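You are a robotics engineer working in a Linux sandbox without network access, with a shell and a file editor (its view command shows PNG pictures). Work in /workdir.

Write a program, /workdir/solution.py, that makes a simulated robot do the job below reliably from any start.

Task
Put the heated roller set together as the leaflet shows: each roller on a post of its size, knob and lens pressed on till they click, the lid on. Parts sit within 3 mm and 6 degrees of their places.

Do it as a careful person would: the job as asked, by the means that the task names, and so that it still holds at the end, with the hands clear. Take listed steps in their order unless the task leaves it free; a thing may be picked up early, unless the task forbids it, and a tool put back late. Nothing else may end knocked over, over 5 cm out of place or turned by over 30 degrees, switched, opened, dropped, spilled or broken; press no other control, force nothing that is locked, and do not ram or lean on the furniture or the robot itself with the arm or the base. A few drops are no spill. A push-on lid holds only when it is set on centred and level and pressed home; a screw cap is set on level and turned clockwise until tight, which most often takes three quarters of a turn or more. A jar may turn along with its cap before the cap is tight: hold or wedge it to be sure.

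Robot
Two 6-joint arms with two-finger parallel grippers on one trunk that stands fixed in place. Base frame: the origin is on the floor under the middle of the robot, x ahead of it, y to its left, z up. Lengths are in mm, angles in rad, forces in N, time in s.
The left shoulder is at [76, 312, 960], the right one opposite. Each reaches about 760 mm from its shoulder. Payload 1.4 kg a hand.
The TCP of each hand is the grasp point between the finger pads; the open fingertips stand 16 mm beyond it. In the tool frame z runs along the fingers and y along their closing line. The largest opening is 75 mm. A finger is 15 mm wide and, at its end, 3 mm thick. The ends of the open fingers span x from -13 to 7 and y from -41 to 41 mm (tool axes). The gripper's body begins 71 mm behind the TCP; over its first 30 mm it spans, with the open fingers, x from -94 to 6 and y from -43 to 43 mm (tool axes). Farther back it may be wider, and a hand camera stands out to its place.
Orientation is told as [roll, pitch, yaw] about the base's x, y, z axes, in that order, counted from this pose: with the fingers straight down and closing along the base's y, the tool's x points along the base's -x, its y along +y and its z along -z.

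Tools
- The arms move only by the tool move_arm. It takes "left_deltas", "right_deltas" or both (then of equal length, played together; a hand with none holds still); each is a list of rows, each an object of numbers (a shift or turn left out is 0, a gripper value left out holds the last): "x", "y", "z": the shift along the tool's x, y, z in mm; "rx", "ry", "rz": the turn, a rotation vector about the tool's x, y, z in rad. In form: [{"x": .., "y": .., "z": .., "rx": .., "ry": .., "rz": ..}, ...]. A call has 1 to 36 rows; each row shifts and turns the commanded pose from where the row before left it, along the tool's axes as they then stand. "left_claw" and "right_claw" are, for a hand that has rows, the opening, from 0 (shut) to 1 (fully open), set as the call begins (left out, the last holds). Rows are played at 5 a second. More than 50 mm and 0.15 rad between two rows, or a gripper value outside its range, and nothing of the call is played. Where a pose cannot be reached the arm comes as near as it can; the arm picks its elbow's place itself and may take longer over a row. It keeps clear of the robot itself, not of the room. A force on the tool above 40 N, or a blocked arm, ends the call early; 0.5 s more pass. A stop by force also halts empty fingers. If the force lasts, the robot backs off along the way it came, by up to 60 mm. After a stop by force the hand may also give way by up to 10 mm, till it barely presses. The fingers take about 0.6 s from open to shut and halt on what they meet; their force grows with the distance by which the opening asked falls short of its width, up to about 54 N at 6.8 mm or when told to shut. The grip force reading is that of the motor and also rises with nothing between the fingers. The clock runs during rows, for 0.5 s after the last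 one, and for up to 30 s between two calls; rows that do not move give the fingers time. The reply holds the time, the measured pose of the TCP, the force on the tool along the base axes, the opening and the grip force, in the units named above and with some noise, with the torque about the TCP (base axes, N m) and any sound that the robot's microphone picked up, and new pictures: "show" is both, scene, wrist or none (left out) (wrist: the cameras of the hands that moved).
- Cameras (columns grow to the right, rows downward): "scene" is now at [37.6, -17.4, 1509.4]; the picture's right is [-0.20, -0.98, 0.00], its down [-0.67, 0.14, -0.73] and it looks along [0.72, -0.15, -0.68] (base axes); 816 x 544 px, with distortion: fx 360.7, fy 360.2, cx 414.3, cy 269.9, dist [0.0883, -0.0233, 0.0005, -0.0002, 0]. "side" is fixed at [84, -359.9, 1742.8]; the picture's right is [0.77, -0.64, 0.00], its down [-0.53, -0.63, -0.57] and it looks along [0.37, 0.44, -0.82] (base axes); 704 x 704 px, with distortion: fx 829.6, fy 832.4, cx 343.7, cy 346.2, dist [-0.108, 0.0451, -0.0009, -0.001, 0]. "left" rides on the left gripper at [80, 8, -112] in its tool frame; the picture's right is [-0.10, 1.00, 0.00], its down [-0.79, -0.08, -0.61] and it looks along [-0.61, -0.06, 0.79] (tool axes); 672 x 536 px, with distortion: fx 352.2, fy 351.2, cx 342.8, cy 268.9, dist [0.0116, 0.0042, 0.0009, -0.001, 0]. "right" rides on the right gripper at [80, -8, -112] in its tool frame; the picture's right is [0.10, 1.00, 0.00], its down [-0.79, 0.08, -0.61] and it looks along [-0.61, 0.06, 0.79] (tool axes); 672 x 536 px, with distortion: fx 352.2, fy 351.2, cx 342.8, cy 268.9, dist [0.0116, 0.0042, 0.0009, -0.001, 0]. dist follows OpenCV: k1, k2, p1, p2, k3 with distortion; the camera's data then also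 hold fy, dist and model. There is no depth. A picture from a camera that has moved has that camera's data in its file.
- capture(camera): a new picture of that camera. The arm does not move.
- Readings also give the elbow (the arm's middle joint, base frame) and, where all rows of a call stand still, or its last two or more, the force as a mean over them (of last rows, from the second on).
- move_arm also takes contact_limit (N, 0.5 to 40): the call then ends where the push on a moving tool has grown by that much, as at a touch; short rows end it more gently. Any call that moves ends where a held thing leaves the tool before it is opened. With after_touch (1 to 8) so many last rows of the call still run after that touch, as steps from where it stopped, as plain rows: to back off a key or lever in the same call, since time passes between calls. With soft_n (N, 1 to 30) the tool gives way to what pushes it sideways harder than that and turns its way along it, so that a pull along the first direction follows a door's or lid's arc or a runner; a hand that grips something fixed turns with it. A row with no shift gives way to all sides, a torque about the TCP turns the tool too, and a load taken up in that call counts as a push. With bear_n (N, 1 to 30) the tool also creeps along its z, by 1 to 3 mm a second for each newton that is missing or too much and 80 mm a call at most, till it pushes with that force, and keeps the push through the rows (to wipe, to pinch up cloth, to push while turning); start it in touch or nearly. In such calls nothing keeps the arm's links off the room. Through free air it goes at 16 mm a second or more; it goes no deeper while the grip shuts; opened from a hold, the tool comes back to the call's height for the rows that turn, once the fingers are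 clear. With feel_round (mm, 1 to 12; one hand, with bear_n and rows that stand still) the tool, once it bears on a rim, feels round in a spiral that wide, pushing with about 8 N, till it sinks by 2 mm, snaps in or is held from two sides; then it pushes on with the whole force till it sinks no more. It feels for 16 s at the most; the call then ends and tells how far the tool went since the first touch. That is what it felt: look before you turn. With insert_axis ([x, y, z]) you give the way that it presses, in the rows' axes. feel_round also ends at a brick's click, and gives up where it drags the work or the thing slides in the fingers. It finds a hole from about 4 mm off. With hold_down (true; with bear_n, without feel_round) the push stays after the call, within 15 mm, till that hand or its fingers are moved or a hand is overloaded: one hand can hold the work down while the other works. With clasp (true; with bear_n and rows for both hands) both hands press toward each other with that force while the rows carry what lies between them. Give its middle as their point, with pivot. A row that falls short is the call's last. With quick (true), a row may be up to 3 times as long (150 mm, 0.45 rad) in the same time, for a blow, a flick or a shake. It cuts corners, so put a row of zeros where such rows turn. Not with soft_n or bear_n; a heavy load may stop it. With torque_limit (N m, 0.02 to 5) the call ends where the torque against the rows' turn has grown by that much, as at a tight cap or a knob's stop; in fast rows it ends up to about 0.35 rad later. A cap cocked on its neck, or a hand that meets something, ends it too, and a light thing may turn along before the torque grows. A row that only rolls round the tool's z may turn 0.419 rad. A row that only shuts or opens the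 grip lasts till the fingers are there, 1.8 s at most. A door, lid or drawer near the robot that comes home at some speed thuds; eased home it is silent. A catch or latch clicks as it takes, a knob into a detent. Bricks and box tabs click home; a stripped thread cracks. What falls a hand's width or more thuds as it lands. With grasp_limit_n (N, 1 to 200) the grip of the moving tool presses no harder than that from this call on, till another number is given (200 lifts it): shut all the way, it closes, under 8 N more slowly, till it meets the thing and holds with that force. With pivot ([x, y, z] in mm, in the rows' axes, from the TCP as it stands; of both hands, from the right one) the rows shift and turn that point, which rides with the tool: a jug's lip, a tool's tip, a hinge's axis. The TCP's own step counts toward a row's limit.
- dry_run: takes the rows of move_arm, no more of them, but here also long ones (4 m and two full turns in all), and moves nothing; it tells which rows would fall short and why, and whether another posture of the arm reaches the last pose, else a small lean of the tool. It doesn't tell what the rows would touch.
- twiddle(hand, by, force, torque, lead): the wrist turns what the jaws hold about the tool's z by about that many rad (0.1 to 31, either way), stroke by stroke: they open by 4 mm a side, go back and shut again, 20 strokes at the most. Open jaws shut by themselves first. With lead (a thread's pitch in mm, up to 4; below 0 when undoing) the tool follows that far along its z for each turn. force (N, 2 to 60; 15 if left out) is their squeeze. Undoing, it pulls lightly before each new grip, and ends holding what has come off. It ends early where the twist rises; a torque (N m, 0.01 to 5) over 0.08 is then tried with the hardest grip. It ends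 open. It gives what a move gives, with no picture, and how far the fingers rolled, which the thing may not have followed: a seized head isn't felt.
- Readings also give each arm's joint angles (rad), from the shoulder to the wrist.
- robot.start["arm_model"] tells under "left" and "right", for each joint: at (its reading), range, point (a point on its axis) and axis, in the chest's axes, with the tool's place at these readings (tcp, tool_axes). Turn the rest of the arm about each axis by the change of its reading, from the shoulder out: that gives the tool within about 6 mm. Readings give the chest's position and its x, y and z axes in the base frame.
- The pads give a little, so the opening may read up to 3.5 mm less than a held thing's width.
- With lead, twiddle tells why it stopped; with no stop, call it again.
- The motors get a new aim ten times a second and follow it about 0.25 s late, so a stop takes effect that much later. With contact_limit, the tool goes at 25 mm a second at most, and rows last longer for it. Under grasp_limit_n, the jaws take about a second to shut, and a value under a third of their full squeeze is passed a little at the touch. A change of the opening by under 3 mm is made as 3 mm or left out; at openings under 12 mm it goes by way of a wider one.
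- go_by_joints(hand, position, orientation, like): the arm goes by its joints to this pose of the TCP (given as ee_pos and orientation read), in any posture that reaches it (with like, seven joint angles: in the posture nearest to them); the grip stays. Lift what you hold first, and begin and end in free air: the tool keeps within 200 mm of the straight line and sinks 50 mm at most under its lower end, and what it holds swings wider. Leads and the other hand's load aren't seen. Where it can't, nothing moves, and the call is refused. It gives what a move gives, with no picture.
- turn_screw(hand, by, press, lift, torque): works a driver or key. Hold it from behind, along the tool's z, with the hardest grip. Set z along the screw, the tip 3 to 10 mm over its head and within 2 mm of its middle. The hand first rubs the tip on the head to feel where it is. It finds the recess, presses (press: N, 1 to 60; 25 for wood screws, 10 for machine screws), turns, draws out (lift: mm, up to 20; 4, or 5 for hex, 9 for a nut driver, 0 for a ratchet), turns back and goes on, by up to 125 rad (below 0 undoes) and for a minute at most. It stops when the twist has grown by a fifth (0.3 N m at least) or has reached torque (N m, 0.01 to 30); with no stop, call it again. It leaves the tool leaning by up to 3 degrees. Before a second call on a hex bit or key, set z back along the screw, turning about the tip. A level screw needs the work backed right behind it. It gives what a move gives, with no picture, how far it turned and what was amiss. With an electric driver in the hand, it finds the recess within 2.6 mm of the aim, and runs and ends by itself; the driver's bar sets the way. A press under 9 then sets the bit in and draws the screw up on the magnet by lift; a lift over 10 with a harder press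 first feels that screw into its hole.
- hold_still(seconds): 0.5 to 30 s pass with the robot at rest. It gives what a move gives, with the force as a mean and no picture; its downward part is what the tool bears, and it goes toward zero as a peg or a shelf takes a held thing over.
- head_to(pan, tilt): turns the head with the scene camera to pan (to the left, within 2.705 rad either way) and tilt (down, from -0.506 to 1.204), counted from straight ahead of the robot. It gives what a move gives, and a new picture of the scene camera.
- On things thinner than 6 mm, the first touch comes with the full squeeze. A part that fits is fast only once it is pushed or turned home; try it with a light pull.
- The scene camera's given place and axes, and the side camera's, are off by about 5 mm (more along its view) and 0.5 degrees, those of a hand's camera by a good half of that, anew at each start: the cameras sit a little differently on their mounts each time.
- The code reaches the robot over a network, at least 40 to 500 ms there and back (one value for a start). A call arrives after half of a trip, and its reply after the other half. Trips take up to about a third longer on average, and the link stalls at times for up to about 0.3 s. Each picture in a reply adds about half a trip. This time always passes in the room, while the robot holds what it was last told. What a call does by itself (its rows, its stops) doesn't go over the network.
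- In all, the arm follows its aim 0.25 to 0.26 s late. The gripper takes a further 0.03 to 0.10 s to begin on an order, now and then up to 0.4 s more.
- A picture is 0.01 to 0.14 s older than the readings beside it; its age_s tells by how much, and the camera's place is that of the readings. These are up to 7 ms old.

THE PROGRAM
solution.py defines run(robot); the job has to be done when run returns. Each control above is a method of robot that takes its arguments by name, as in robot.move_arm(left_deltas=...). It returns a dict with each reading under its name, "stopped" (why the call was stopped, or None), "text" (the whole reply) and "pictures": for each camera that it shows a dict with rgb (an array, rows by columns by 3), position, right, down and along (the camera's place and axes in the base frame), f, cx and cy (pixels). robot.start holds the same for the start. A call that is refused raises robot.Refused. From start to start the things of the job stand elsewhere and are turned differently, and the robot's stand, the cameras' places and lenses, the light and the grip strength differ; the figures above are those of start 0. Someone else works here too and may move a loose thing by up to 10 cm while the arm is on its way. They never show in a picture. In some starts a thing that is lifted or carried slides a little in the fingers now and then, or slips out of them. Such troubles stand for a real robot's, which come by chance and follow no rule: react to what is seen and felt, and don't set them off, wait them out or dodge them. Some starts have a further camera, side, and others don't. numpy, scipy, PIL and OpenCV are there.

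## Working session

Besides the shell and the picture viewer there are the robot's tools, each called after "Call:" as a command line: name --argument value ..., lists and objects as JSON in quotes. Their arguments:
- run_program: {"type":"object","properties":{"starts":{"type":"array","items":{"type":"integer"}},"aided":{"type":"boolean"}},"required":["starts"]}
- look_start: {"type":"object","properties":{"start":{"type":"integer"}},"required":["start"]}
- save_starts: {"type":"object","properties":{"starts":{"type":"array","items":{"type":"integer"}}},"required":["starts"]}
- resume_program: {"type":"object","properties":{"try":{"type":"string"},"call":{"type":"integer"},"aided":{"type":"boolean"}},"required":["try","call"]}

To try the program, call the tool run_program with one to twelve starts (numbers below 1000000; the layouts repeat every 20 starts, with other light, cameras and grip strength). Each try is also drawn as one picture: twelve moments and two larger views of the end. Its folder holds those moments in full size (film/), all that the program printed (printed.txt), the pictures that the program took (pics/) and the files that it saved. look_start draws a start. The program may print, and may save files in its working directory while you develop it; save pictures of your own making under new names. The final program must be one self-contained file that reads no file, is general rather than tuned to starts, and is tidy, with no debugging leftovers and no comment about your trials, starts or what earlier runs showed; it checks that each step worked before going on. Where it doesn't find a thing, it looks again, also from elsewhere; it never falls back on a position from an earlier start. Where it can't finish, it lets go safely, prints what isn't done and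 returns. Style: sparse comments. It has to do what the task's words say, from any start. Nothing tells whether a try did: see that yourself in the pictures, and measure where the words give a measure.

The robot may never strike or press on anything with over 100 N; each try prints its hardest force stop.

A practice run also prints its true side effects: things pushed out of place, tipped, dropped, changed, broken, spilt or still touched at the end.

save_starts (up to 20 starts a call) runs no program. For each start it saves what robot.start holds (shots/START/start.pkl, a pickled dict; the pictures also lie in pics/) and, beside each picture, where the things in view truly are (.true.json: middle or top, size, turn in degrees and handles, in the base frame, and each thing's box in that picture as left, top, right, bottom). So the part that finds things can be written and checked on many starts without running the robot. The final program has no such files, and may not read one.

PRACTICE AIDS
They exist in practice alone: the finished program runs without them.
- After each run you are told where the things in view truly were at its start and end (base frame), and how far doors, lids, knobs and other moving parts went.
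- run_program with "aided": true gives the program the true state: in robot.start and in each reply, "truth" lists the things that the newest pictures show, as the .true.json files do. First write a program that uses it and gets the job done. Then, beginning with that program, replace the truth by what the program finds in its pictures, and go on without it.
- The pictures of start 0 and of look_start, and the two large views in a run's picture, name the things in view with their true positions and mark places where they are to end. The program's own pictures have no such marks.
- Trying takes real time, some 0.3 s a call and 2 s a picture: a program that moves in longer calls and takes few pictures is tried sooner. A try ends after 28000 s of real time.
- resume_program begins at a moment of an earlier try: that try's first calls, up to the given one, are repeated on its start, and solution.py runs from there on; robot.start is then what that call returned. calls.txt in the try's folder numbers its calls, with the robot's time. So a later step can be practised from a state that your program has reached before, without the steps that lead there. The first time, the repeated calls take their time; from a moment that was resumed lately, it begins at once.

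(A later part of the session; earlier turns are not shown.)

View /workdir/runs/043_start306/film.png

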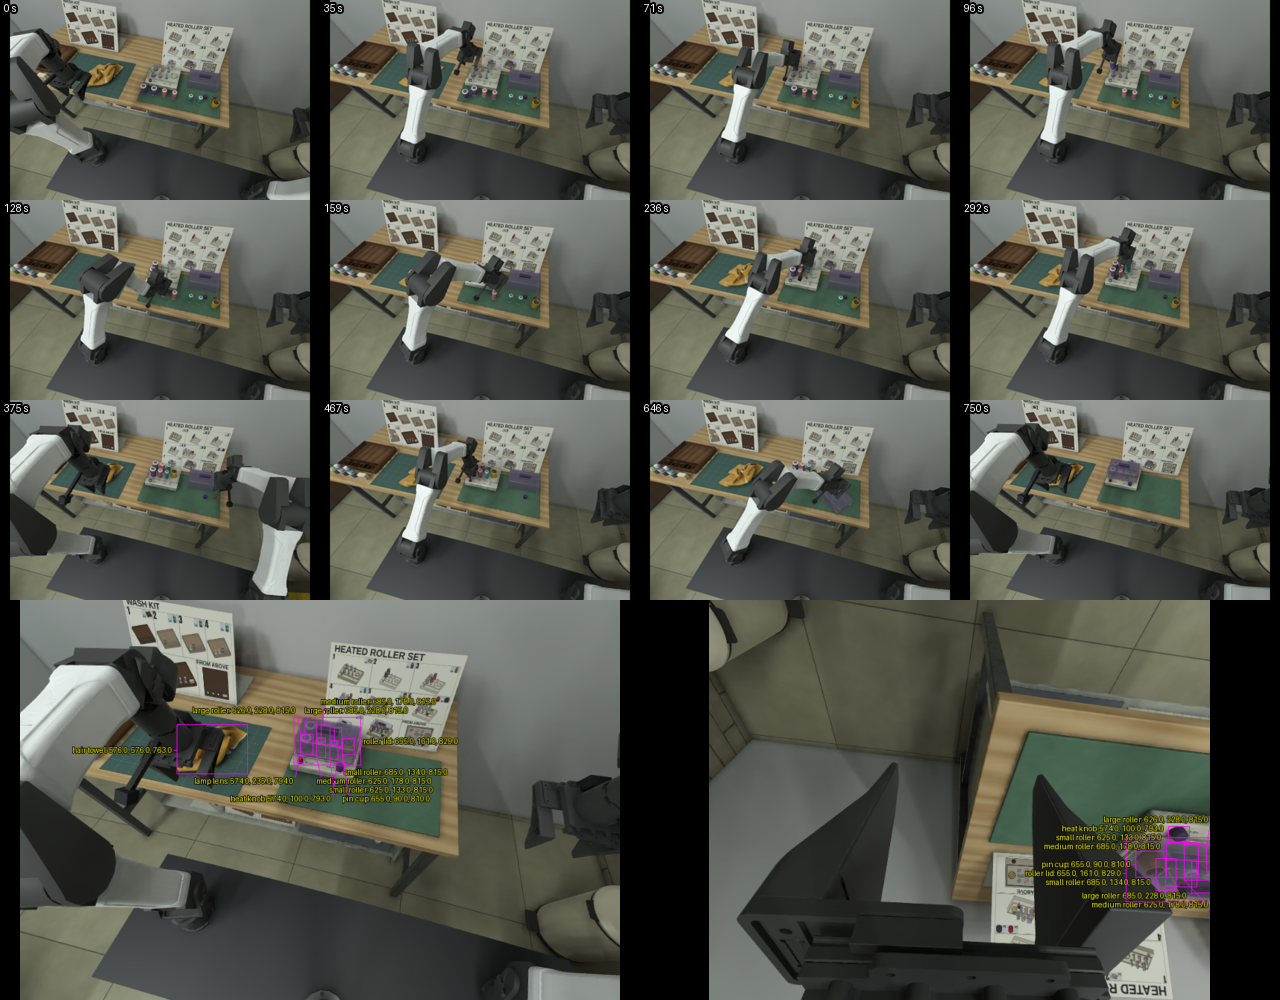

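```bash
cd /workdir; cat src/b_arm.py src/g_moves.py
```

```text
class Arm:
    """Moves one arm in terms of its readings, and makes up for the friction in its joints."""
    JOINTS = [0, 1, 3, 4, 5, 6]
    STRAIGHTEST = .4
    STIFFNESS = vec(80, 80, 80, 15, 10, 10)
    GRAIN = vec(1, 1, 1.5, 2, 2, 3) * 1e-3
    # How far each joint trails its command while it runs down and up.
    TRAIL = np.array([[-4, -26, -18, -12, -10, -8], [4, 27, 4, 14, 11, 8]]) * 1e-3

    def __init__(self, robot, side):
        self.robot, self.side = robot, side
        start = robot.start
        model = start['arm_model'][side]
        chest = pose(start['chest position'], np.array(start['chest axes']).T)
        self.zero = np.array(model['at'])[self.JOINTS]
        self.range = np.array(model['range'])[self.JOINTS]
        self.range[2, 0] = self.STRAIGHTEST
        self.pivots = place(chest, np.array(model['point'])[self.JOINTS])
        self.axes = unit(np.array(model['axis'])[self.JOINTS] @ chest[:3, :3].T)
        self.rest = chest @ pose(model['tcp'], Rotation.from_matrix(np.array(model['tool_axes']).T).as_matrix())
        self.trail = self.TRAIL.copy()
        self.snapped = False
        self.read(start)
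        self.command = self.reading

    def forward(self, q):
        T, points, axes = np.eye(4), [], []
        for point, axis, angle in zip(self.pivots, self.axes, q - self.zero):
            points.append(place(T, point))
            axes.append(T[:3, :3] @ axis)
            R = turn(axis * angle)
            T = T @ pose(point - R @ point, R)
        T = T @ self.rest
        return T, np.vstack([np.cross(axes, T[:3, 3] - points).T, np.transpose(axes)])

    def inverse(self, goal, q):
        """Joint angles for a pose, and by how much they miss it."""
        scale = vec(1, 1, 1, 200, 200, 200)
        for _ in range(25):
            T, J = self.forward(q)
            miss = scale * np.r_[goal[:3, 3] - T[:3, 3], rotvec(goal[:3, :3] @ T[:3, :3].T)]
            if norm(miss) < .02:
                break
            J = J * scale[:, None]
            for _ in range(2):  # the second time without the joints that are at their ends
                step = np.linalg.solve(J.T @ J + 30 * np.eye(6), J.T @ miss)
                J *= np.where(step < 0, q > self.range[:, 0], q < self.range[:, 1])
            q = np.clip(q + step * min(1, .4 / abs(step).max()), *self.range.T)
        return q, norm(miss)

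    def bend(self, goal):
        """How far the elbow is bent at a pose; zero if that is out of reach or a joint is near its end."""
        q, miss = self.inverse(goal, vec(0, .7, 1.2, .5, 1.57, 0))
        room = np.minimum(q - self.range[:, 0], self.range[:, 1] - q)
        return q[2] * (miss < .5 and q[2] > .6 and room.min() > .1)

    def bearing(self, point):
        return np.arctan2(*(point - self.pivots[1])[1::-1])

    def read(self, reply):
        get = lambda name: np.array(reply[f'{self.side}_{name}'], float)
        roll, pitch, yaw = get('orientation')
        self.reading = pose(get('ee_pos'), tool_axes(-pitch, yaw, roll))
        self.q = self.inverse(self.reading, get('joint angles')[self.JOINTS])[0]
        self.force = get('mean force' if f'{self.side}_mean force' in reply else 'force')  #dev
        self.opening = float(get('opening'))

    def play(self, commands, rest=0, **options):
        rows = []
        for goal in commands:
            first = self.command
            far, angle = apart(first, goal)
            count = int(max(far / 45, angle / .14)) + 1
            for k in range(count):
                T = between(first, goal, (k + 1) / count)
                step = inv(self.command) @ T
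                rows.append(dict(zip(('x', 'y', 'z', 'rx', 'ry', 'rz'), [*step[:3, 3], *rotvec(step[:3, :3])])))
                self.command = T
        rows += [{'x': 0.}] * rest
        while True:
            reply = self.robot.move_arm(**{self.side + '_deltas': rows[:36]}, **options)
            rows = rows[36:]
            self.read(reply)
            for sound in re.findall('snap|click|pop', str(reply.get('heard'))):
                self.snapped = sound != 'pop'
            if reply['stopped'] or 'out of reach' in reply['text']:
                self.command, rows = self.reading, []
            if not rows:
                return reply

    def lead(self):
        return self.inverse(self.command, self.q)[0] - self.q

    def move(self, *goals, step=22., learn=True, **options):
        """Straight from goal to goal. Each joint's command leads it by its trail."""
        first, path = self.reading, []
        for goal in goals:
            far, angle = apart(first, goal)
            count = int(max(far / step, angle * 300 / step)) + 1
            path += [between(first, goal, (k + 1) / count) for k in range(count)]
            first = goal
        q = turning = self.q
        lead, way, commands = self.lead(), np.zeros(6), []
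        for T in path:
            q = self.inverse(T, q)[0]
            going = abs(q - turning) > self.GRAIN
            way = np.where(going, np.sign(q - turning), way)
            turning = np.where(going, q, turning)
            lead = np.where(way > 0, self.trail[1], np.where(way < 0, self.trail[0], lead))
            commands.append(self.forward(q + lead)[0])
        if self.play(commands, 2, **options)['stopped'] or learn and apart(self.reading, goal)[0] > 45:
            raise Trouble(f'the {self.side} arm was held up')
        if learn:
            self.learn(way, q)

    def learn(self, way, wanted):
        """What a joint fell short by adds to its trail, and partly to the opposite one, as a load would."""
        self.trail += (wanted - self.q) * abs(way) * (.5 + .2 * np.outer((-1, 1), way))
        usual = self.TRAIL[1] - self.TRAIL[0]
        width = np.clip(self.trail[1] - self.trail[0], .6 * usual, 1.5 * usual)
        self.trail = np.clip(self.trail.mean(0), -.06, .06) + np.outer((-.5, .5), width)

    def nudge(self, point, shift, twist=None):
        """Shifts a point that rides with the tool by a little: up or down with the shoulder, sideways with
        the wrist, whose short levers make the finest steps. A twist is about the vertical."""
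        before, J = self.q, self.forward(self.q)[1]
        J = np.vstack([J[:3] + np.cross(J[3:].T, point - self.reading[:3, 3]).T, 100 * J[5]])
        rows, joints = [0, 1], [3, 4]
        for row, joint, wanted in ((2, 1, shift[2]), (3, 5, twist is not None)):
            if wanted:
                rows, joints = rows + [row], joints + [joint]
        J, target, change = J[np.ix_(rows, joints)], np.r_[shift, 100 * (twist or 0)][rows], np.zeros(6)
        change[joints] = np.linalg.solve(J.T @ J + 300 * np.eye(len(rows)), J.T @ target)
        way = np.sign(change) * (abs(change) > .0015)
        lead = np.where(way > 0, self.trail[1], np.where(way < 0, self.trail[0], self.lead()))
        self.play([self.forward(before + change * abs(way) + lead)[0]], 2)
        self.learn(way, before + change)

    def push(self, force):
        """Sets the commands so far beyond where the arm stands that it pushes with this force."""
        lead = force @ self.forward(self.q)[1][:3] / 1000 / self.STIFFNESS
        goal = self.forward(self.q + lead + self.trail.mean(0))[0]
        count = int(apart(self.command, goal)[0] / 8) + 1
        self.play([between(self.command, goal, (k + 1) / count) for k in range(count)], 2)

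    def relax(self):
        self.push(np.zeros(3))

    def claw(self, opening):
        return {self.side + '_claw': float(np.clip(opening / 75, 0, 1))}

    def grip(self, opening):
        self.play([], 6, **self.claw(opening))


class Mover(Bench):
    """Looking, and moving a hand without touching anything. Poses here are the true ones."""

    def look(self, hand):
        for _ in range(3):  # a picture is a little older than its readings, so the hand has to be at rest
            before, reply = hand.reading, hand.play([], 1, show='wrist')
            if apart(before, hand.reading)[0] < 4:
                break
        for each in self.hands:
            each.read(reply)
            each.drift()
        view = View(reply['pictures'][hand.side], hand.camera)
        if self.heater.known:
            self.take_in(view)
            self.notice(view)
            dev_look(self, hand, view, reply)  #dev
        return view

    def notice(self, view):
        """Finds anew what has been moved on the table, if the rest of the picture fits."""
        gone = [part for part in self.world.missing() if part in self.parts and part.parent is self.table]
        count, share = self.world.tally([thing for thing in self.obstacles() if thing not in gone])
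        for part in gone:
            before = part.at  #dev
            part.missed = not (count > 40 and share > .6 and self.find(part, view))
            print('     notice', part.name, part.at - before, part.missed)  #dev

    def sees(self, thing, least=.35):
        count, share = self.world.tally([thing])
        return count * share >= 8 and share >= least

    def gaps(self, hand, T, opening, but=None):
        """The room between the hand at T and the table, and each thing on it."""
        points = place(T, hand.points(opening))
        gaps = [self.gap(points, [thing]).min() for thing in self.obstacles(but)]
        return vec(points[:, 2].min() - self.table.at[2] + 3, *gaps)

    def hidden(self, hand, T, part, foot):
        """How far other parts reach into the sight of a part at foot, for the hand at T."""
        line = np.linspace(place(T, hand.camera.T[:3, 3]), foot + UP * 10, 25)
        others = [thing for thing in self.obstacles(part) if thing is not self.heater]
        return max(part.half[0] - self.gap(line, others).min(), 0) * part.round

    def safe_height(self, hand, goal):
        """How high the tool has to pass on its way to the goal."""
        points = hand.points(hand.opening)
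        if hand.load:
            points = np.vstack([points, place(hand.load.T, hand.load.skin)])
        first, height = hand.tool.pose, -np.inf
        boxes = [place(thing.pose, solid.corners) for thing in self.obstacles() for solid in thing.solids]
        boxes = [(box.min(0) - 15, box.max(0) + 15) for box in boxes]
        for share in np.linspace(0, 1, int(apart(first, goal)[0] / 25) + 3):
            T = between(first, goal, share)
            cloud = place(T, points)
            for low, high in boxes:
                over = ((cloud[:, :2] > low[:2]) & (cloud[:, :2] < high[:2])).all(1)
                if over.any():
                    height = max(height, T[2, 3] + high[2] + 3 - cloud[over, 2].min())
        return height

    def halfway(self, hand, goal):
        """A plain posture on the way to the goal; with a load, one over the table."""
        point = min(hand.tool.at, goal[:3, 3], key=lambda point: norm(point - hand.pivots[1]))
        ways = (pose((*point[:2], self.table.at[2] + 160), tool_axes(lean * DEG, hand.bearing(point)))
                for lean in (10, 25, 40) if hand.load)
        return next((T for T in ways if hand.bend(hand.aim(T)) > .8), hand.home)

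    def travel(self, hand, goal, **options):
        """Up, across and down; in two legs if the hand has to turn far."""
        far = goal is not hand.home and apart(hand.tool.pose, goal)[1] > 85 * DEG
        for end in ([self.halfway(hand, goal)] if far else []) + [goal]:
            height = self.safe_height(hand, end)
            ways = [shifted(T, UP * (height - T[2, 3])) for T in (hand.tool.pose, end) if T[2, 3] < height - 1]
            hand.move(*[hand.aim(T) for T in (*ways, end)], **options)

    def rise(self, hand, height):
        hand.move(shifted(hand.reading, UP * height), step=10)

    def other(self, hand):
        return self.hands[hand is self.left]

    def park(self, hand):
        if apart(hand.tool.pose, hand.home)[0] > 60:
            self.travel(hand, hand.home)

    def vantage(self, hand, point, distance, slope, aside, clear=4 * DEG):
        """The tool's pose from which its camera sees the point so far clear of the fingers; None if out of reach."""
        azimuth = hand.bearing(point) + aside
        R = tool_axes(max(58 * DEG + clear - slope, 0), azimuth)
        for far in distance + np.arange(0, 130, 20):
            eye = point - far * vec(np.cos(slope) * np.cos(azimuth), np.cos(slope) * np.sin(azimuth), -np.sin(slope))
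            T = pose(eye - R @ hand.camera.T[:3, 3], R)
            if hand.bend(hand.aim(T)) > .8 and self.gaps(hand, T, 75).min() > 25 and T[2, 3] > self.table.at[2] + 125:
                return T

    def lookouts(self, part=None, foot=None):
        """Hands and poses to look from: first those with the best sight of a part's place, then all over the bench."""
        if part and self.within_reach(foot):
            views = [(hand, self.vantage(hand, foot + UP * 25, 270, slope * DEG, aside * DEG))
                     for slope, aside in ((45, 0), (45, 25), (45, -25), (35, 0), (35, 40), (35, -40))
                     for hand in sorted(self.hands, key=lambda hand: norm(hand.pivots[1] - foot))]
            views = [view for view in views if view[1] is not None]
            yield from sorted(views, key=lambda view: self.hidden(*view, part, foot))[:4]
        for x, y, lean, azimuth in ((370, 130, 24, -12), (270, 130, 0, -12), (350, 400, 24, 20), (450, 130, 35, -25)):
            for hand in self.hands:
                yield hand, pose((x, y * hand.outward, 1010), tool_axes(lean * DEG, azimuth * DEG * hand.outward))

    def visit(self, hand, T):
        self.park(self.other(hand))
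        self.travel(hand, T, **hand.claw(75))
        return self.look(hand)

    def close_in(self, hand, frame, goal, within, twist=None):
        """Brings a frame that rides with the hand to its goal, going by the readings."""
        for step in range(5):
            miss, angle = goal() - frame.at, twist and twist()
            miss[2] *= abs(miss[2]) > 1.5 * within + .5
            if max(norm(miss), 90 * abs(angle or 0)) < within or norm(miss) > 6 and step > 2:
                break
            if norm(miss) > 6:
                hand.move(upright(frame.at + miss, angle or 0) @ pose(-frame.at) @ hand.reading, step=8)
            else:
                hand.nudge(frame.at, miss, angle)

    def align(self, hand, eye, frame, goal, within, twist=None):
        """Looks and corrects till a frame that rides with the hand stands over its goal."""
        for left in range(5, -1, -1):
            miss = goal() - frame.at
            print('    align', -miss, twist and round(twist() / DEG, 1))  #dev
            if max(norm(miss[:2]), 90 * abs(twist()) if twist else 0) < within * (1 if left > 2 else 1.7):
                return
            if left:
                self.close_in(hand, frame, goal, within * .8, twist)
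                self.look(eye)
        raise Trouble(f'the {hand.side} hand could not be lined up')


# How a hand may lean against a part's axis. With the first ones the part can stand, with the others it has fallen.
LEANS = np.r_[16:61:4, 75, 90, 105, 120, 132, -48, -60, -75, -90, -105, -120, -130] * DEG
STANDING = abs(LEANS - 38 * DEG) < 25 * DEG
HANDLING = 2.5  # what it costs to take a part up once more


class Planner(Mover):
    """Chooses the hand for a part and how it leans. A part keeps its lean in the hand from start to end."""

    def tilt(self, T, lean):
        return lean - np.sign(lean) * np.pi / 2 * stance(T)

    def around(self, part, T, height, R):
        """The tool's pose with the axes R and the pads round the part at T, so far up its axis."""
        depth = max(part.grip[1], (19 - part.half[0]) * lies(T))
        return pose(place(T, UP * height) - R[:, 2] * depth, R)

    def hold(self, part, T, lean, azimuth):
        R = tool_axes(self.tilt(T, lean), azimuth if part.spins(T) else azimuth + half_turn(heading(T) - azimuth))
        return self.around(part, T, part.grip[0] if lean in LEANS[STANDING] else part.height / 2, R)

    def asides(self, part, T, lean, straight):
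        """How far aside from the straight way a hand may come to the part at T."""
        if lies(T):
            return [2 * half_turn((heading(T) + np.pi * (lean < 0) - straight) / 2)] * int(abs(lean) > 45 * DEG)
        if abs(self.tilt(T, lean) - 38 * DEG) > 25 * DEG:
            return []
        if part.round:
            return vec(0, 10, -10, 20, -20, 30, -30, 45, -45, 60, -60) * DEG
        return [half_turn(heading(T) - straight)]

    def cost(self, hand, part, T, goal, opening):
        """What speaks against a hold: a stretched arm, and things close to the hand or in its camera's way."""
        bend = min(hand.bend(hand.aim(shifted(goal, UP * z))) for z in (0, max(part.stops[0], 50)))
        gaps = self.gaps(hand, goal, opening, part) if bend else np.zeros(1)
        if gaps.min() <= 0:
            return np.inf
        hidden = self.hidden(hand, shifted(goal, UP * part.stops[0]), part, T[:3, 3])
        return 3 * max(.95 - bend, 0) + .04 * (np.maximum(8 - gaps, 0) ** 2).sum() + .1 * hidden

    def holds(self, hand, part, T, opening):
        """For each lean: what the best hold on the part at T costs, and its azimuth."""
        straight = hand.bearing(T[:3, 3])
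        table = np.full((len(LEANS), 2), np.inf)
        for row, lean in zip(table, LEANS):
            for aside in self.asides(part, T, lean, straight):
                goal = self.hold(part, T, lean, straight + aside)
                if abs(aside) >= row[0] or aside == 0 and not hand.bend(hand.aim(goal)):
                    break
                cost = abs(aside) + self.cost(hand, part, T, goal, opening)
                if cost < row[0]:
                    row[:] = cost, straight + aside
        table[:, 0] += 2 * (self.tilt(T, LEANS) - 24 * DEG) ** 2
        if not part.round:  # fingers that lie too flat get no firm hold on the lid's handle
            table[LEANS > 54 * DEG, 0] += 3 * HANDLING
        for failed, lean in self.failures:
            table[:, 0] += .6 * (failed is hand) * (abs(LEANS - lean) < 6 * DEG)
        return table

    def tight_hold(self, part):
        """The best hold by its sides or its ends on a part that lies in a tight place, with the fingers hardly
        wider than it: the hand, its pose in the part's axes, and the width between the pads."""
        T, ways = part.pose, []
        for hand, quarter, tilt, share in itertools.product(self.hands, range(4), range(-30, 46, 15), (.5, .25, .75)):
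            if lies(T) and (share == .5 or part.height > 30 and quarter % 2 == 0):
                span = part.height if quarter % 2 else part.width
                goal = self.around(part, T, share * part.height, tool_axes(tilt * DEG, heading(T) + quarter * 90 * DEG))
                cost = self.cost(hand, part, T, goal, span + 9) + abs(share - .5) + abs(tilt - 20) / 60
                ways.append((cost + self.random.uniform(0, .2 * len(self.failures)), hand, inv(T) @ goal, span))
        cost, *way = min(ways, key=lambda way: way[0], default=[np.inf])
        if cost == np.inf:
            raise Trouble(f'no hand can take the {part.name} to its place')
        return way

    def spots(self, part, *hands, nearer=0, room=24):
        """Free places on the table, among those where things have stood or so much nearer; the roomy and handy
        ones first."""
        hull = ConvexHull(np.vstack([self.footprints, self.footprints - (nearer, 0)]))
        points = grid(400, 15) + (*self.footprints.mean(0), self.table.at[2])
        points = points[(points[:, :2] @ hull.equations[:, :2].T + hull.equations[:, 2]).max(1) < -12 - nearer / 4]
        foot = part.skin[part.skin[:, 2] < 3] + UP * 10
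        points = sorted(points, key=lambda point: sum(norm(point - hand.pivots[1]) ** 2 for hand in hands))
        for least, most in ((35, np.inf), (room, 35)) if part.round else ((15, np.inf),):
            for point in points:
                T = upright(point, np.mean([hand.bearing(point) for hand in (hands[0], *hands)]))
                if least < self.gap(place(T, foot), self.obstacles(part)).min() <= most:
                    yield T

    def beds(self, part, *hands):
        """Places to lay a fallen part on: crosswise before one hand, which can then raise it, or in line for both."""
        for spot in itertools.islice(self.spots(part, *hands, nearer=55), 0, 12 * part.round, 5):
            for aside in (0, 180) if hands[1:] else (-105, -90, 90, 105):
                yield spot @ pose(R=turn(UP * aside * DEG)) @ part.on_side

    def plan(self, part):
        """The first leg of the best way to the seat: the lean, the azimuths at both ends, the hand, and the
        spot if the leg ends on the table. None if there is no way."""
        places = [part.pose, self.seat(part)]
        holds = lambda T, opening=part.wide: [self.holds(hand, part, T, opening) for hand in self.hands]
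        table = np.array([holds(places[0]), holds(places[1], min(part.width + 7, 75))])
        taker = self.hands[table[1, :, :, 0].min(1).argmin()]
        giver = self.hands[table[0, :, :, 0][:, STANDING].min(1).argmin()]
        stages = [[], itertools.islice(self.spots(part, taker, giver), 0, 18, 3)]
        if stance(part.pose) and table[0].min() < np.inf:
            stages += [self.beds(part, *hands) for hands in ([self.left], [self.right], self.hands)]
        for stage, spots in enumerate(stages):
            for spot in spots:
                places, table = places + [spot], np.vstack([table, [holds(spot)]])
            legs = table[:, None, ..., 0] + table[..., 0] + HANDLING
            rest = np.where(np.arange(len(places)) == 1, 0, np.inf)
            for _ in range(4):
                rest = np.minimum(rest, (legs.min((2, 3)) + rest).min(1))
            if rest[0] < (np.inf if stage else table[:2, ..., 0].min((1, 2)).sum() + 2 * HANDLING):
                break
        else:
            return None
        end, k, lean = np.unravel_index((legs[0] + rest[:, None, None]).argmin(), legs[0].shape)
        print('plan', part.name, self.hands[k].side, round(rest[0], 1), vec(LEANS[lean], *table[[0, end], k, lean, 1]) / DEG, end > 1 and (places[end][:3, 3], round(heading(places[end]) / DEG)))  #dev
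        return LEANS[lean], *table[[0, end], k, lean, 1], self.hands[k], places[end] if end > 1 else None
```

```bash
cd /workdir; ls runs/043_start306 runs/043_start306/pics | head -20; cat runs/043_start306/printed.txt; grep -v "move_arm$" runs/043_start306/calls.txt | head; tail -75 runs/043_start306/calls.txt | awk '{printf "%s:%s ", $1, $2}'; ls runs/043_start306/pics | tail -40 | tr '\n' ' '
```

```text
runs/043_start306:
calls.txt
film
film.png
pics
printed.txt
solution.py

runs/043_start306/pics:
000_left.json
000_left.png
000_right.json
000_right.png
000_scene.json
000_scene.png
000_side.json
000_side.png
004_left.json
004_left.png
006_left.json
Trying again: the large roller is not where it was.
Trying again: the lid has slipped out.
Trying again: the left arm was held up.
The roller set is put together.
295:589.1 296:590.6 297:591.8 298:592.6 299:594.5 300:595.7 301:597.7 302:598.5 303:602.1 304:606.0 305:606.9 306:612.2 307:617.1 308:617.9 309:622.5 310:623.3 311:625.0 312:625.8 313:627.4 314:628.1 315:630.0 316:632.0 317:632.9 318:638.6 319:643.4 320:644.3 321:646.5 322:648.1 323:650.1 324:651.9 325:653.9 326:654.7 327:659.4 328:660.2 329:665.3 330:669.4 331:670.2 332:675.3 333:680.8 334:681.6 335:685.9 336:686.7 337:688.5 338:689.3 339:691.4 340:693.4 341:694.2 342:699.4 343:704.3 344:705.1 345:707.4 346:708.6 347:709.8 348:711.0 349:711.8 350:713.8 351:715.0 352:716.2 353:717.4 354:718.2 355:720.2 356:721.4 357:723.6 358:724.8 359:725.6 360:727.6 361:729.0 362:731.2 363:732.0 364:734.7 365:736.5 366:738.5 367:739.3 368:744.9 369:749.8 349_right.json 349_right.png 353_left.json 353_left.png 355_left.json 355_left.png 357_left.json 357_left.png 359_left.json 359_left.png 362_left.json 362_left.png 365_left.json 365_left.png 372_left.json 372_left.png 374_left.json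 374_left.png 377_right.json 377_right.png 381_left.json 381_left.png 383_left.json 383_left.png 385_left.json 385_left.png 388_left.json 388_left.png 391_right.json 391_right.png 396_right.json 396_right.png 402_right.json 402_right.png 407_right.json 407_right.png 411_right.json 411_right.png 415_right.json 415_right.png 
```

Call:
run_program --starts '[312,313,314,315,316,317,318,319,328,324,326,348]' --aided false

```text
start 312: the program ran to its end; ended at 659 s after 322 calls; force stops 0; side effects: none; picture: runs/044_start312/film.png
truly, at the start (base frame, mm): large roller middle [503.0, 257.0, 779.0], turned 180.0 degrees; large roller middle [503.0, 187.0, 779.0], turned 180.0 degrees; medium roller middle [503.0, 119.0, 779.0], turned 180.0 degrees; medium roller middle [503.0, 55.0, 779.0], turned 180.0 degrees; small roller middle [503.0, -45.0, 779.0], turned 180.0 degrees; small roller middle [503.0, -103.0, 779.0], turned 180.0 degrees; pin cup middle [503.0, -197.0, 774.0], turned 180.0 degrees; roller lid middle [661.0, -110.0, 793.0], turned -90.0 degrees; heat knob middle [553.0, -140.0, 757.0], turned 180.0 degrees; lamp lens middle [563.0, -200.0, 758.0], turned 180.0 degrees; green work board middle [575.0, 25.0, 744.0], turned -90.0 degrees; roller heater middle [638.0, 160.0, 791.0], turned -90.0 degrees
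truly, at the end (base frame, mm): large roller middle [684.0, 227.0, 815.0], turned 179.0 degrees; large roller middle [625.0, 228.0, 815.0], turned -173.0 degrees; medium roller middle [684.0, 178.0, 815.0], turned -159.0 degrees; medium roller middle [625.0, 177.0, 815.0], turned -153.0 degrees; small roller middle [685.0, 134.0, 815.0], turned -146.0 degrees; small roller middle [625.0, 134.0, 815.0], turned -143.0 degrees; pin cup middle [654.0, 90.0, 810.0], turned -105.0 degrees; roller lid middle [654.0, 160.0, 829.0], turned -90.0 degrees; heat knob middle [573.0, 100.0, 793.0], turned -159.0 degrees; lamp lens middle [573.0, 235.0, 794.0], turned -140.0 degrees; roller heater middle [638.0, 160.0, 791.0], turned -90.0 degrees; hair towel middle [576.0, 576.0, 763.0], its own corners [[556.0, 567.0, 745.0], [682.0, 479.0, 748.0], [667.0, 660.0, 745.0], [465.0, 712.0, 745.0]], 33% lying open
Trying again: the lens has not clicked.
The roller set is put together.

start 313: the program ran to its end; ended at 642 s after 310 calls; force stops 0; side effects: none; picture: runs/044_start313/film.png
truly, at the start (base frame, mm): large roller middle [503.0, 257.0, 779.0], turned 180.0 degrees; large roller middle [503.0, 187.0, 779.0], turned 180.0 degrees; medium roller middle [503.0, 119.0, 779.0], turned 180.0 degrees; medium roller middle [503.0, 55.0, 779.0], turned 180.0 degrees; small roller middle [503.0, -45.0, 779.0], turned 180.0 degrees; small roller middle [503.0, -103.0, 779.0], turned 180.0 degrees; pin cup middle [503.0, -197.0, 774.0], turned 180.0 degrees; roller lid middle [661.0, -110.0, 793.0], turned -90.0 degrees; heat knob middle [553.0, -140.0, 757.0], turned 180.0 degrees; lamp lens middle [563.0, -200.0, 758.0], turned 180.0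 degrees; green work board middle [575.0, 25.0, 744.0], turned -90.0 degrees; roller heater middle [638.0, 160.0, 791.0], turned -90.0 degrees
truly, at the end (base frame, mm): large roller middle [684.0, 228.0, 815.0], turned 179.0 degrees; large roller middle [625.0, 228.0, 815.0], turned -173.0 degrees; medium roller middle [685.0, 177.0, 815.0], turned -159.0 degrees; medium roller middle [624.0, 178.0, 815.0], turned -153.0 degrees; small roller middle [685.0, 134.0, 815.0], turned -147.0 degrees; small roller middle [625.0, 133.0, 815.0], turned -143.0 degrees; pin cup middle [655.0, 89.0, 810.0], turned -106.0 degrees; roller lid middle [655.0, 159.0, 829.0], turned -90.0 degrees; heat knob middle [573.0, 100.0, 793.0], turned -160.0 degrees; lamp lens middle [573.0, 235.0, 794.0], turned -131.0 degrees
The roller set is put together.

start 314: the program ran to its end; ended at 679 s after 313 calls; force stops 0; side effects: none; picture: runs/044_start314/film.png
truly, at the start (base frame, mm): large roller middle [503.0, 257.0, 779.0], turned 180.0 degrees; large roller middle [503.0, 187.0, 779.0], turned 180.0 degrees; medium roller middle [503.0, 119.0, 779.0], turned 180.0 degrees; medium roller middle [503.0, 55.0, 779.0], turned 180.0 degrees; small roller middle [503.0, -45.0, 779.0], turned 180.0 degrees; small roller middle [503.0, -103.0, 779.0], turned 180.0 degrees; pin cup middle [503.0, -197.0, 774.0], turned 180.0 degrees; roller lid middle [661.0, -110.0, 793.0], turned -90.0 degrees; heat knob middle [553.0, -140.0, 757.0], turned 180.0 degrees; lamp lens middle [563.0, -200.0, 758.0], turned 180.0 degrees; hair towel middle [576.0, 576.0, 763.0], its own corners [[556.0, 567.0, 745.0], [682.0, 479.0, 748.0], [667.0, 660.0, 745.0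], [465.0, 712.0, 745.0]], 33% lying open
truly, at the end (base frame, mm): large roller middle [684.0, 228.0, 815.0], turned -165.0 degrees; large roller middle [624.0, 228.0, 815.0], turned -173.0 degrees; medium roller middle [685.0, 178.0, 815.0], turned -158.0 degrees; medium roller middle [625.0, 178.0, 815.0], turned -153.0 degrees; small roller middle [685.0, 133.0, 815.0], turned -147.0 degrees; small roller middle [625.0, 133.0, 815.0], turned -135.0 degrees; pin cup middle [655.0, 90.0, 810.0], turned -107.0 degrees; roller lid middle [654.0, 160.0, 829.0], turned -90.0 degrees; heat knob middle [574.0, 100.0, 793.0], turned -161.0 degrees; lamp lens middle [574.0, 235.0, 794.0], turned -131.0 degrees; hair towel middle [576.0, 576.0, 763.0], its own corners [[556.0, 567.0, 745.0], [682.0, 479.0, 748.0], [667.0, 660.0, 745.0], [465.0, 712.0, 745.0]], 33% lying open
Trying again: the large roller is not where it was.
The roller set is put together.

start 315: the program ran to its end; ended at 901 s after 401 calls; force stops 0; side effects: none; picture: runs/044_start315/film.png
truly, at the start (base frame, mm): large roller middle [503.0, 257.0, 779.0], turned 180.0 degrees; large roller middle [503.0, 187.0, 779.0], turned 180.0 degrees; medium roller middle [503.0, 119.0, 779.0], turned 180.0 degrees; medium roller middle [503.0, 55.0, 779.0], turned 180.0 degrees; small roller middle [503.0, -45.0, 779.0], turned 180.0 degrees; small roller middle [503.0, -103.0, 779.0], turned 180.0 degrees; pin cup middle [503.0, -197.0, 774.0], turned 180.0 degrees; roller lid middle [661.0, -110.0, 793.0], turned -90.0 degrees; heat knob middle [553.0, -140.0, 757.0], turned 180.0 degrees; lamp lens middle [563.0, -200.0, 758.0], turned 180.0 degrees; hair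 towel middle [576.0, 576.0, 763.0], its own corners [[556.0, 567.0, 745.0], [682.0, 479.0, 748.0], [667.0, 660.0, 745.0], [465.0, 712.0, 745.0]], 33% lying open
truly, at the end (base frame, mm): large roller middle [685.0, 227.0, 815.0], turned -176.0 degrees; large roller middle [625.0, 228.0, 815.0], turned -173.0 degrees; medium roller middle [685.0, 178.0, 815.0], turned -159.0 degrees; medium roller middle [625.0, 178.0, 815.0], turned -154.0 degrees; small roller middle [685.0, 134.0, 815.0], turned -148.0 degrees; small roller middle [624.0, 134.0, 815.0], turned -145.0 degrees; pin cup middle [655.0, 90.0, 810.0], turned -107.0 degrees; roller lid middle [655.0, 159.0, 829.0], turned -90.0 degrees; heat knob middle [574.0, 100.0, 793.0], turned -141.0 degrees; lamp lens middle [574.0, 235.0, 794.0], turned -128.0 degrees; hair towel middle [576.0, 576.0, 763.0], its own corners [[556.0, 567.0, 745.0], [682.0, 479.0, 748.0], [667.0, 660.0, 745.0], [465.0, 712.0, 745.0]], 33% lying open
Trying again: the left hand could not be lined up.
Trying again: the knob has slipped out.
The roller set is put together.

start 316: the program ran to its end; ended at 810 s after 347 calls; force stops 0; side effects: none; picture: runs/044_start316/film.png
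truly, at the start (base frame, mm): large roller middle [503.0, 257.0, 779.0], turned 180.0 degrees; large roller middle [503.0, 187.0, 779.0], turned 180.0 degrees; medium roller middle [503.0, 119.0, 779.0], turned 180.0 degrees; medium roller middle [503.0, 55.0, 779.0], turned 180.0 degrees; small roller middle [503.0, -45.0, 779.0], turned 180.0 degrees; small roller middle [503.0, -103.0, 779.0], turned 180.0 degrees; pin cup middle [503.0, -197.0, 774.0], turned 180.0 degrees; roller lid middle [661.0, -110.0, 793.0], turned -90.0 degrees; heat knob middle [553.0, -140.0, 757.0], turned 180.0 degrees; lamp lens middle [563.0, -200.0, 758.0], turned 180.0 degrees; green work board middle [575.0, 25.0, 744.0], turned -90.0 degrees; roller heater middle [638.0, 160.0, 791.0], turned -90.0 degrees
truly, at the end (base frame, mm): large roller middle [685.0, 227.0, 815.0], turned 179.0 degrees; large roller middle [625.0, 228.0, 815.0], turned -173.0 degrees; medium roller middle [685.0, 178.0, 815.0], turned -160.0 degrees; medium roller middle [625.0, 177.0, 815.0], turned -153.0 degrees; small roller middle [684.0, 134.0, 815.0], turned -147.0 degrees; small roller middle [624.0, 134.0, 815.0], turned -143.0 degrees; pin cup middle [654.0, 90.0, 810.0], turned -106.0 degrees; roller lid middle [654.0, 159.0, 829.0], turned -90.0 degrees; heat knob middle [573.0, 100.0, 793.0], turned -160.0 degrees; lamp lens middle [573.0, 235.0, 794.0], turned -131.0 degrees; hair towel middle [576.0, 576.0, 763.0], its own corners [[556.0, 567.0, 745.0], [682.0, 479.0, 748.0], [667.0, 660.0, 745.0], [465.0, 712.0, 745.0]], 33% lying open
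The roller set is put together.

start 317: the program ran to its end; ended at 976 s after 434 calls; force stops 0; side effects: none; picture: runs/044_start317/film.png
truly, at the start (base frame, mm): large roller middle [503.0, 257.0, 779.0], turned 180.0 degrees; large roller middle [503.0, 187.0, 779.0], turned 180.0 degrees; medium roller middle [503.0, 119.0, 779.0], turned 180.0 degrees; medium roller middle [503.0, 55.0, 779.0], turned 180.0 degrees; small roller middle [503.0, -45.0, 779.0], turned 180.0 degrees; small roller middle [503.0, -103.0, 779.0], turned 180.0 degrees; pin cup middle [503.0, -197.0, 774.0], turned 180.0 degrees; roller lid middle [661.0, -110.0, 793.0], turned -90.0 degrees; heat knob middle [553.0, -140.0, 757.0], turned 180.0 degrees; lamp lens middle [563.0, -200.0, 758.0], turned 180.0 degrees; hair towel middle [576.0, 576.0, 763.0], its own corners [[556.0, 567.0, 745.0], [682.0, 479.0, 748.0], [667.0, 660.0, 745.0], [465.0, 712.0, 745.0]], 33% lying open
truly, at the end (base frame, mm): large roller middle [685.0, 227.0, 815.0], turned 179.0 degrees; large roller middle [625.0, 228.0, 815.0], turned -174.0 degrees; medium roller middle [686.0, 178.0, 815.0], turned -159.0 degrees; medium roller middle [626.0, 178.0, 815.0], turned -154.0 degrees; small roller middle [685.0, 133.0, 815.0], turned -143.0 degrees; small roller middle [626.0, 134.0, 815.0], turned -145.0 degrees; pin cup middle [656.0, 90.0, 810.0], turned -107.0 degrees; roller lid middle [656.0, 159.0, 829.0], turned -90.0 degrees; heat knob middle [574.0, 100.0, 793.0], turned -160.0 degrees; lamp lens middle [574.0, 235.0, 794.0], turned -131.0 degrees; hair towel middle [576.0, 576.0, 763.0], its own corners [[556.0, 567.0, 745.0], [682.0, 479.0, 748.0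], [667.0, 660.0, 745.0], [465.0, 712.0, 745.0]], 33% lying open
Trying again: the small roller does not go in.
Trying again: the small roller is not where it was.
The roller set is put together.

start 318: the program ran to its end; ended at 717 s after 338 calls; force stops 0; side effects: none; picture: runs/044_start318/film.png
truly, at the start (base frame, mm): large roller middle [503.0, 257.0, 779.0], turned 180.0 degrees; large roller middle [503.0, 187.0, 779.0], turned 180.0 degrees; medium roller middle [503.0, 119.0, 779.0], turned 180.0 degrees; medium roller middle [503.0, 55.0, 779.0], turned 180.0 degrees; small roller middle [503.0, -45.0, 779.0], turned 180.0 degrees; small roller middle [503.0, -103.0, 779.0], turned 180.0 degrees; pin cup middle [503.0, -197.0, 774.0], turned 180.0 degrees; roller lid middle [661.0, -110.0, 793.0], turned -90.0 degrees; heat knob middle [553.0, -140.0, 757.0], turned 180.0 degrees; lamp lens middle [563.0, -200.0, 758.0], turned 180.0 degrees; green work board middle [575.0, 25.0, 744.0], turned -90.0 degrees; roller heater middle [638.0, 160.0, 791.0], turned -90.0 degrees
truly, at the end (base frame, mm): large roller middle [684.0, 227.0, 815.0], turned 178.0 degrees; large roller middle [624.0, 228.0, 815.0], turned -173.0 degrees; medium roller middle [685.0, 178.0, 815.0], turned -158.0 degrees; medium roller middle [625.0, 178.0, 815.0], turned -152.0 degrees; small roller middle [685.0, 134.0, 815.0], turned -146.0 degrees; small roller middle [624.0, 134.0, 815.0], turned -143.0 degrees; pin cup middle [655.0, 90.0, 810.0], turned -106.0 degrees; roller lid middle [654.0, 159.0, 829.0], turned -90.0 degrees; heat knob middle [573.0, 100.0, 793.0], turned -157.0 degrees; lamp lens middle [573.0, 235.0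, 794.0], turned -129.0 degrees
Trying again: the knob is not where it was.
The roller set is put together.

start 319: the program ran to its end; ended at 653 s after 317 calls; force stops 0; side effects: none; picture: runs/044_start319/film.png
truly, at the start (base frame, mm): large roller middle [503.0, 257.0, 779.0], turned 180.0 degrees; large roller middle [503.0, 187.0, 779.0], turned 180.0 degrees; medium roller middle [503.0, 119.0, 779.0], turned 180.0 degrees; medium roller middle [503.0, 55.0, 779.0], turned 180.0 degrees; small roller middle [503.0, -45.0, 779.0], turned 180.0 degrees; small roller middle [503.0, -103.0, 779.0], turned 180.0 degrees; pin cup middle [503.0, -197.0, 774.0], turned 180.0 degrees; roller lid middle [661.0, -110.0, 793.0], turned -90.0 degrees; heat knob middle [553.0, -140.0, 757.0], turned 180.0 degrees; lamp lens middle [563.0, -200.0, 758.0], turned 180.0 degrees; green work board middle [575.0, 25.0, 744.0], turned -90.0 degrees; roller heater middle [638.0, 160.0, 791.0], turned -90.0 degrees
truly, at the end (base frame, mm): large roller middle [685.0, 228.0, 815.0], turned 180.0 degrees; large roller middle [625.0, 228.0, 815.0], turned -173.0 degrees; medium roller middle [685.0, 178.0, 815.0], turned -159.0 degrees; medium roller middle [624.0, 178.0, 815.0], turned -152.0 degrees; small roller middle [685.0, 134.0, 815.0], turned -147.0 degrees; small roller middle [625.0, 133.0, 815.0], turned -143.0 degrees; pin cup middle [654.0, 89.0, 810.0], turned -122.0 degrees; roller lid middle [654.0, 159.0, 829.0], turned -90.0 degrees; heat knob middle [573.0, 100.0, 793.0], turned -158.0 degrees; lamp lens middle [573.0, 235.0, 794.0], turned -131.0 degrees
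The roller set is put together.

start 328: the program ran to its end; ended at 662 s after 329 calls; force stops 0; side effects: none; picture: runs/044_start328/film.png
truly, at the start (base frame, mm): large roller middle [503.0, 257.0, 779.0], turned 180.0 degrees; large roller middle [503.0, 187.0, 779.0], turned 180.0 degrees; medium roller middle [503.0, 119.0, 779.0], turned 180.0 degrees; medium roller middle [503.0, 55.0, 779.0], turned 180.0 degrees; small roller middle [503.0, -45.0, 779.0], turned 180.0 degrees; small roller middle [503.0, -103.0, 779.0], turned 180.0 degrees; pin cup middle [503.0, -197.0, 774.0], turned 180.0 degrees; roller lid middle [661.0, -110.0, 793.0], turned -90.0 degrees; heat knob middle [553.0, -140.0, 757.0], turned 180.0 degrees; lamp lens middle [563.0, -200.0, 758.0], turned 180.0 degrees; hair towel middle [576.0, 576.0, 763.0], its own corners [[556.0, 567.0, 745.0], [682.0, 479.0, 748.0], [667.0, 660.0, 745.0], [465.0, 712.0, 745.0]], 33% lying open
truly, at the end (base frame, mm): large roller middle [684.0, 228.0, 815.0], turned -180.0 degrees; large roller middle [624.0, 228.0, 815.0], turned -174.0 degrees; medium roller middle [685.0, 178.0, 815.0], turned -159.0 degrees; medium roller middle [625.0, 178.0, 815.0], turned -153.0 degrees; small roller middle [685.0, 134.0, 815.0], turned -148.0 degrees; small roller middle [625.0, 134.0, 815.0], turned -135.0 degrees; pin cup middle [655.0, 90.0, 810.0], turned -160.0 degrees; roller lid middle [655.0, 160.0, 829.0], turned -90.0 degrees; heat knob middle [574.0, 100.0, 793.0], turned -161.0 degrees; lamp lens middle [574.0, 235.0, 794.0], turned -132.0 degrees; hair towel middle [576.0, 576.0, 763.0], its own corners [[556.0, 567.0, 745.0], [682.0, 479.0,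 748.0], [667.0, 660.0, 745.0], [465.0, 712.0, 745.0]], 33% lying open
The roller set is put together.

start 324: the program ran to its end; ended at 670 s after 340 calls; force stops 0; side effects: none; picture: runs/044_start324/film.png
truly, at the start (base frame, mm): large roller middle [503.0, 257.0, 779.0], turned 180.0 degrees; large roller middle [503.0, 187.0, 779.0], turned 180.0 degrees; medium roller middle [503.0, 119.0, 779.0], turned 180.0 degrees; medium roller middle [503.0, 55.0, 779.0], turned 180.0 degrees; small roller middle [503.0, -45.0, 779.0], turned 180.0 degrees; small roller middle [503.0, -103.0, 779.0], turned 180.0 degrees; pin cup middle [503.0, -197.0, 774.0], turned 180.0 degrees; roller lid middle [661.0, -110.0, 793.0], turned -90.0 degrees; heat knob middle [553.0, -140.0, 757.0], turned 180.0 degrees; lamp lens middle [563.0, -200.0, 758.0], turned 180.0 degrees; hair towel middle [576.0, 576.0, 763.0], its own corners [[556.0, 567.0, 745.0], [682.0, 479.0, 748.0], [667.0, 660.0, 745.0], [465.0, 712.0, 745.0]], 33% lying open
truly, at the end (base frame, mm): large roller middle [684.0, 228.0, 815.0], turned 179.0 degrees; large roller middle [625.0, 227.0, 815.0], turned -174.0 degrees; medium roller middle [685.0, 178.0, 815.0], turned -158.0 degrees; medium roller middle [625.0, 178.0, 815.0], turned -153.0 degrees; small roller middle [684.0, 134.0, 815.0], turned -146.0 degrees; small roller middle [624.0, 133.0, 815.0], turned -144.0 degrees; pin cup middle [655.0, 90.0, 810.0], turned -160.0 degrees; roller lid middle [654.0, 159.0, 829.0], turned -90.0 degrees; heat knob middle [573.0, 100.0, 793.0], turned -160.0 degrees; lamp lens middle [573.0, 235.0, 794.0], turned -131.0 degrees; hair towel middle [576.0,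 576.0, 763.0], its own corners [[556.0, 567.0, 745.0], [682.0, 479.0, 748.0], [667.0, 660.0, 745.0], [465.0, 712.0, 745.0]], 33% lying open
The roller set is put together.

start 326: the program ran to its end; ended at 664 s after 342 calls; force stops 0; side effects: none; picture: runs/044_start326/film.png
truly, at the start (base frame, mm): large roller middle [503.0, 257.0, 779.0], turned 180.0 degrees; large roller middle [503.0, 187.0, 779.0], turned 180.0 degrees; medium roller middle [503.0, 119.0, 779.0], turned 180.0 degrees; medium roller middle [503.0, 55.0, 779.0], turned 180.0 degrees; small roller middle [503.0, -45.0, 779.0], turned 180.0 degrees; small roller middle [503.0, -103.0, 779.0], turned 180.0 degrees; pin cup middle [503.0, -197.0, 774.0], turned 180.0 degrees; roller lid middle [661.0, -110.0, 793.0], turned -90.0 degrees; heat knob middle [553.0, -140.0, 757.0], turned 180.0 degrees; lamp lens middle [563.0, -200.0, 758.0], turned 180.0 degrees; hair towel middle [576.0, 576.0, 763.0], its own corners [[556.0, 567.0, 745.0], [682.0, 479.0, 748.0], [667.0, 660.0, 745.0], [465.0, 712.0, 745.0]], 33% lying open
truly, at the end (base frame, mm): large roller middle [684.0, 228.0, 815.0], turned -179.0 degrees; large roller middle [625.0, 228.0, 815.0], turned -173.0 degrees; medium roller middle [685.0, 178.0, 815.0], turned -159.0 degrees; medium roller middle [625.0, 177.0, 815.0], turned -153.0 degrees; small roller middle [685.0, 134.0, 815.0], turned -147.0 degrees; small roller middle [625.0, 134.0, 815.0], turned -144.0 degrees; pin cup middle [654.0, 89.0, 810.0], turned -160.0 degrees; roller lid middle [654.0, 160.0, 829.0], turned -90.0 degrees; heat knob middle [573.0, 100.0, 793.0], turned -160.0 degrees; lamp lens middle [574.0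, 235.0, 794.0], turned -131.0 degrees; hair towel middle [576.0, 576.0, 763.0], its own corners [[556.0, 567.0, 745.0], [682.0, 479.0, 748.0], [667.0, 660.0, 745.0], [465.0, 712.0, 745.0]], 33% lying open
The roller set is put together.

start 348: the program ran to its end; ended at 704 s after 331 calls; force stops 0; side effects: none; picture: runs/044_start348/film.png
truly, at the start (base frame, mm): large roller middle [503.0, 257.0, 779.0], turned 180.0 degrees; large roller middle [503.0, 187.0, 779.0], turned 180.0 degrees; medium roller middle [503.0, 119.0, 779.0], turned 180.0 degrees; medium roller middle [503.0, 55.0, 779.0], turned 180.0 degrees; small roller middle [503.0, -45.0, 779.0], turned 180.0 degrees; small roller middle [503.0, -103.0, 779.0], turned 180.0 degrees; pin cup middle [503.0, -197.0, 774.0], turned 180.0 degrees; roller lid middle [661.0, -110.0, 793.0], turned -90.0 degrees; heat knob middle [553.0, -140.0, 757.0], turned 180.0 degrees; lamp lens middle [563.0, -200.0, 758.0], turned 180.0 degrees; roller heater middle [638.0, 160.0, 791.0], turned -90.0 degrees; green work board middle [575.0, 25.0, 744.0], turned -90.0 degrees
truly, at the end (base frame, mm): large roller middle [685.0, 228.0, 815.0], turned 172.0 degrees; large roller middle [625.0, 228.0, 815.0], turned -174.0 degrees; medium roller middle [685.0, 178.0, 815.0], turned -159.0 degrees; medium roller middle [625.0, 178.0, 815.0], turned -153.0 degrees; small roller middle [684.0, 134.0, 815.0], turned -147.0 degrees; small roller middle [625.0, 134.0, 815.0], turned -144.0 degrees; pin cup middle [655.0, 90.0, 810.0], turned -160.0 degrees; roller lid middle [655.0, 160.0, 829.0], turned -90.0 degrees; heat knob middle [574.0, 100.0, 793.0], turned -162.0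 degrees; lamp lens middle [574.0, 235.0, 794.0], turned -128.0 degrees; hair towel middle [576.0, 576.0, 763.0], its own corners [[556.0, 567.0, 745.0], [682.0, 479.0, 748.0], [667.0, 660.0, 745.0], [465.0, 712.0, 745.0]], 33% lying open
Trying again: the large roller is not where it was.
The roller set is put together.
```

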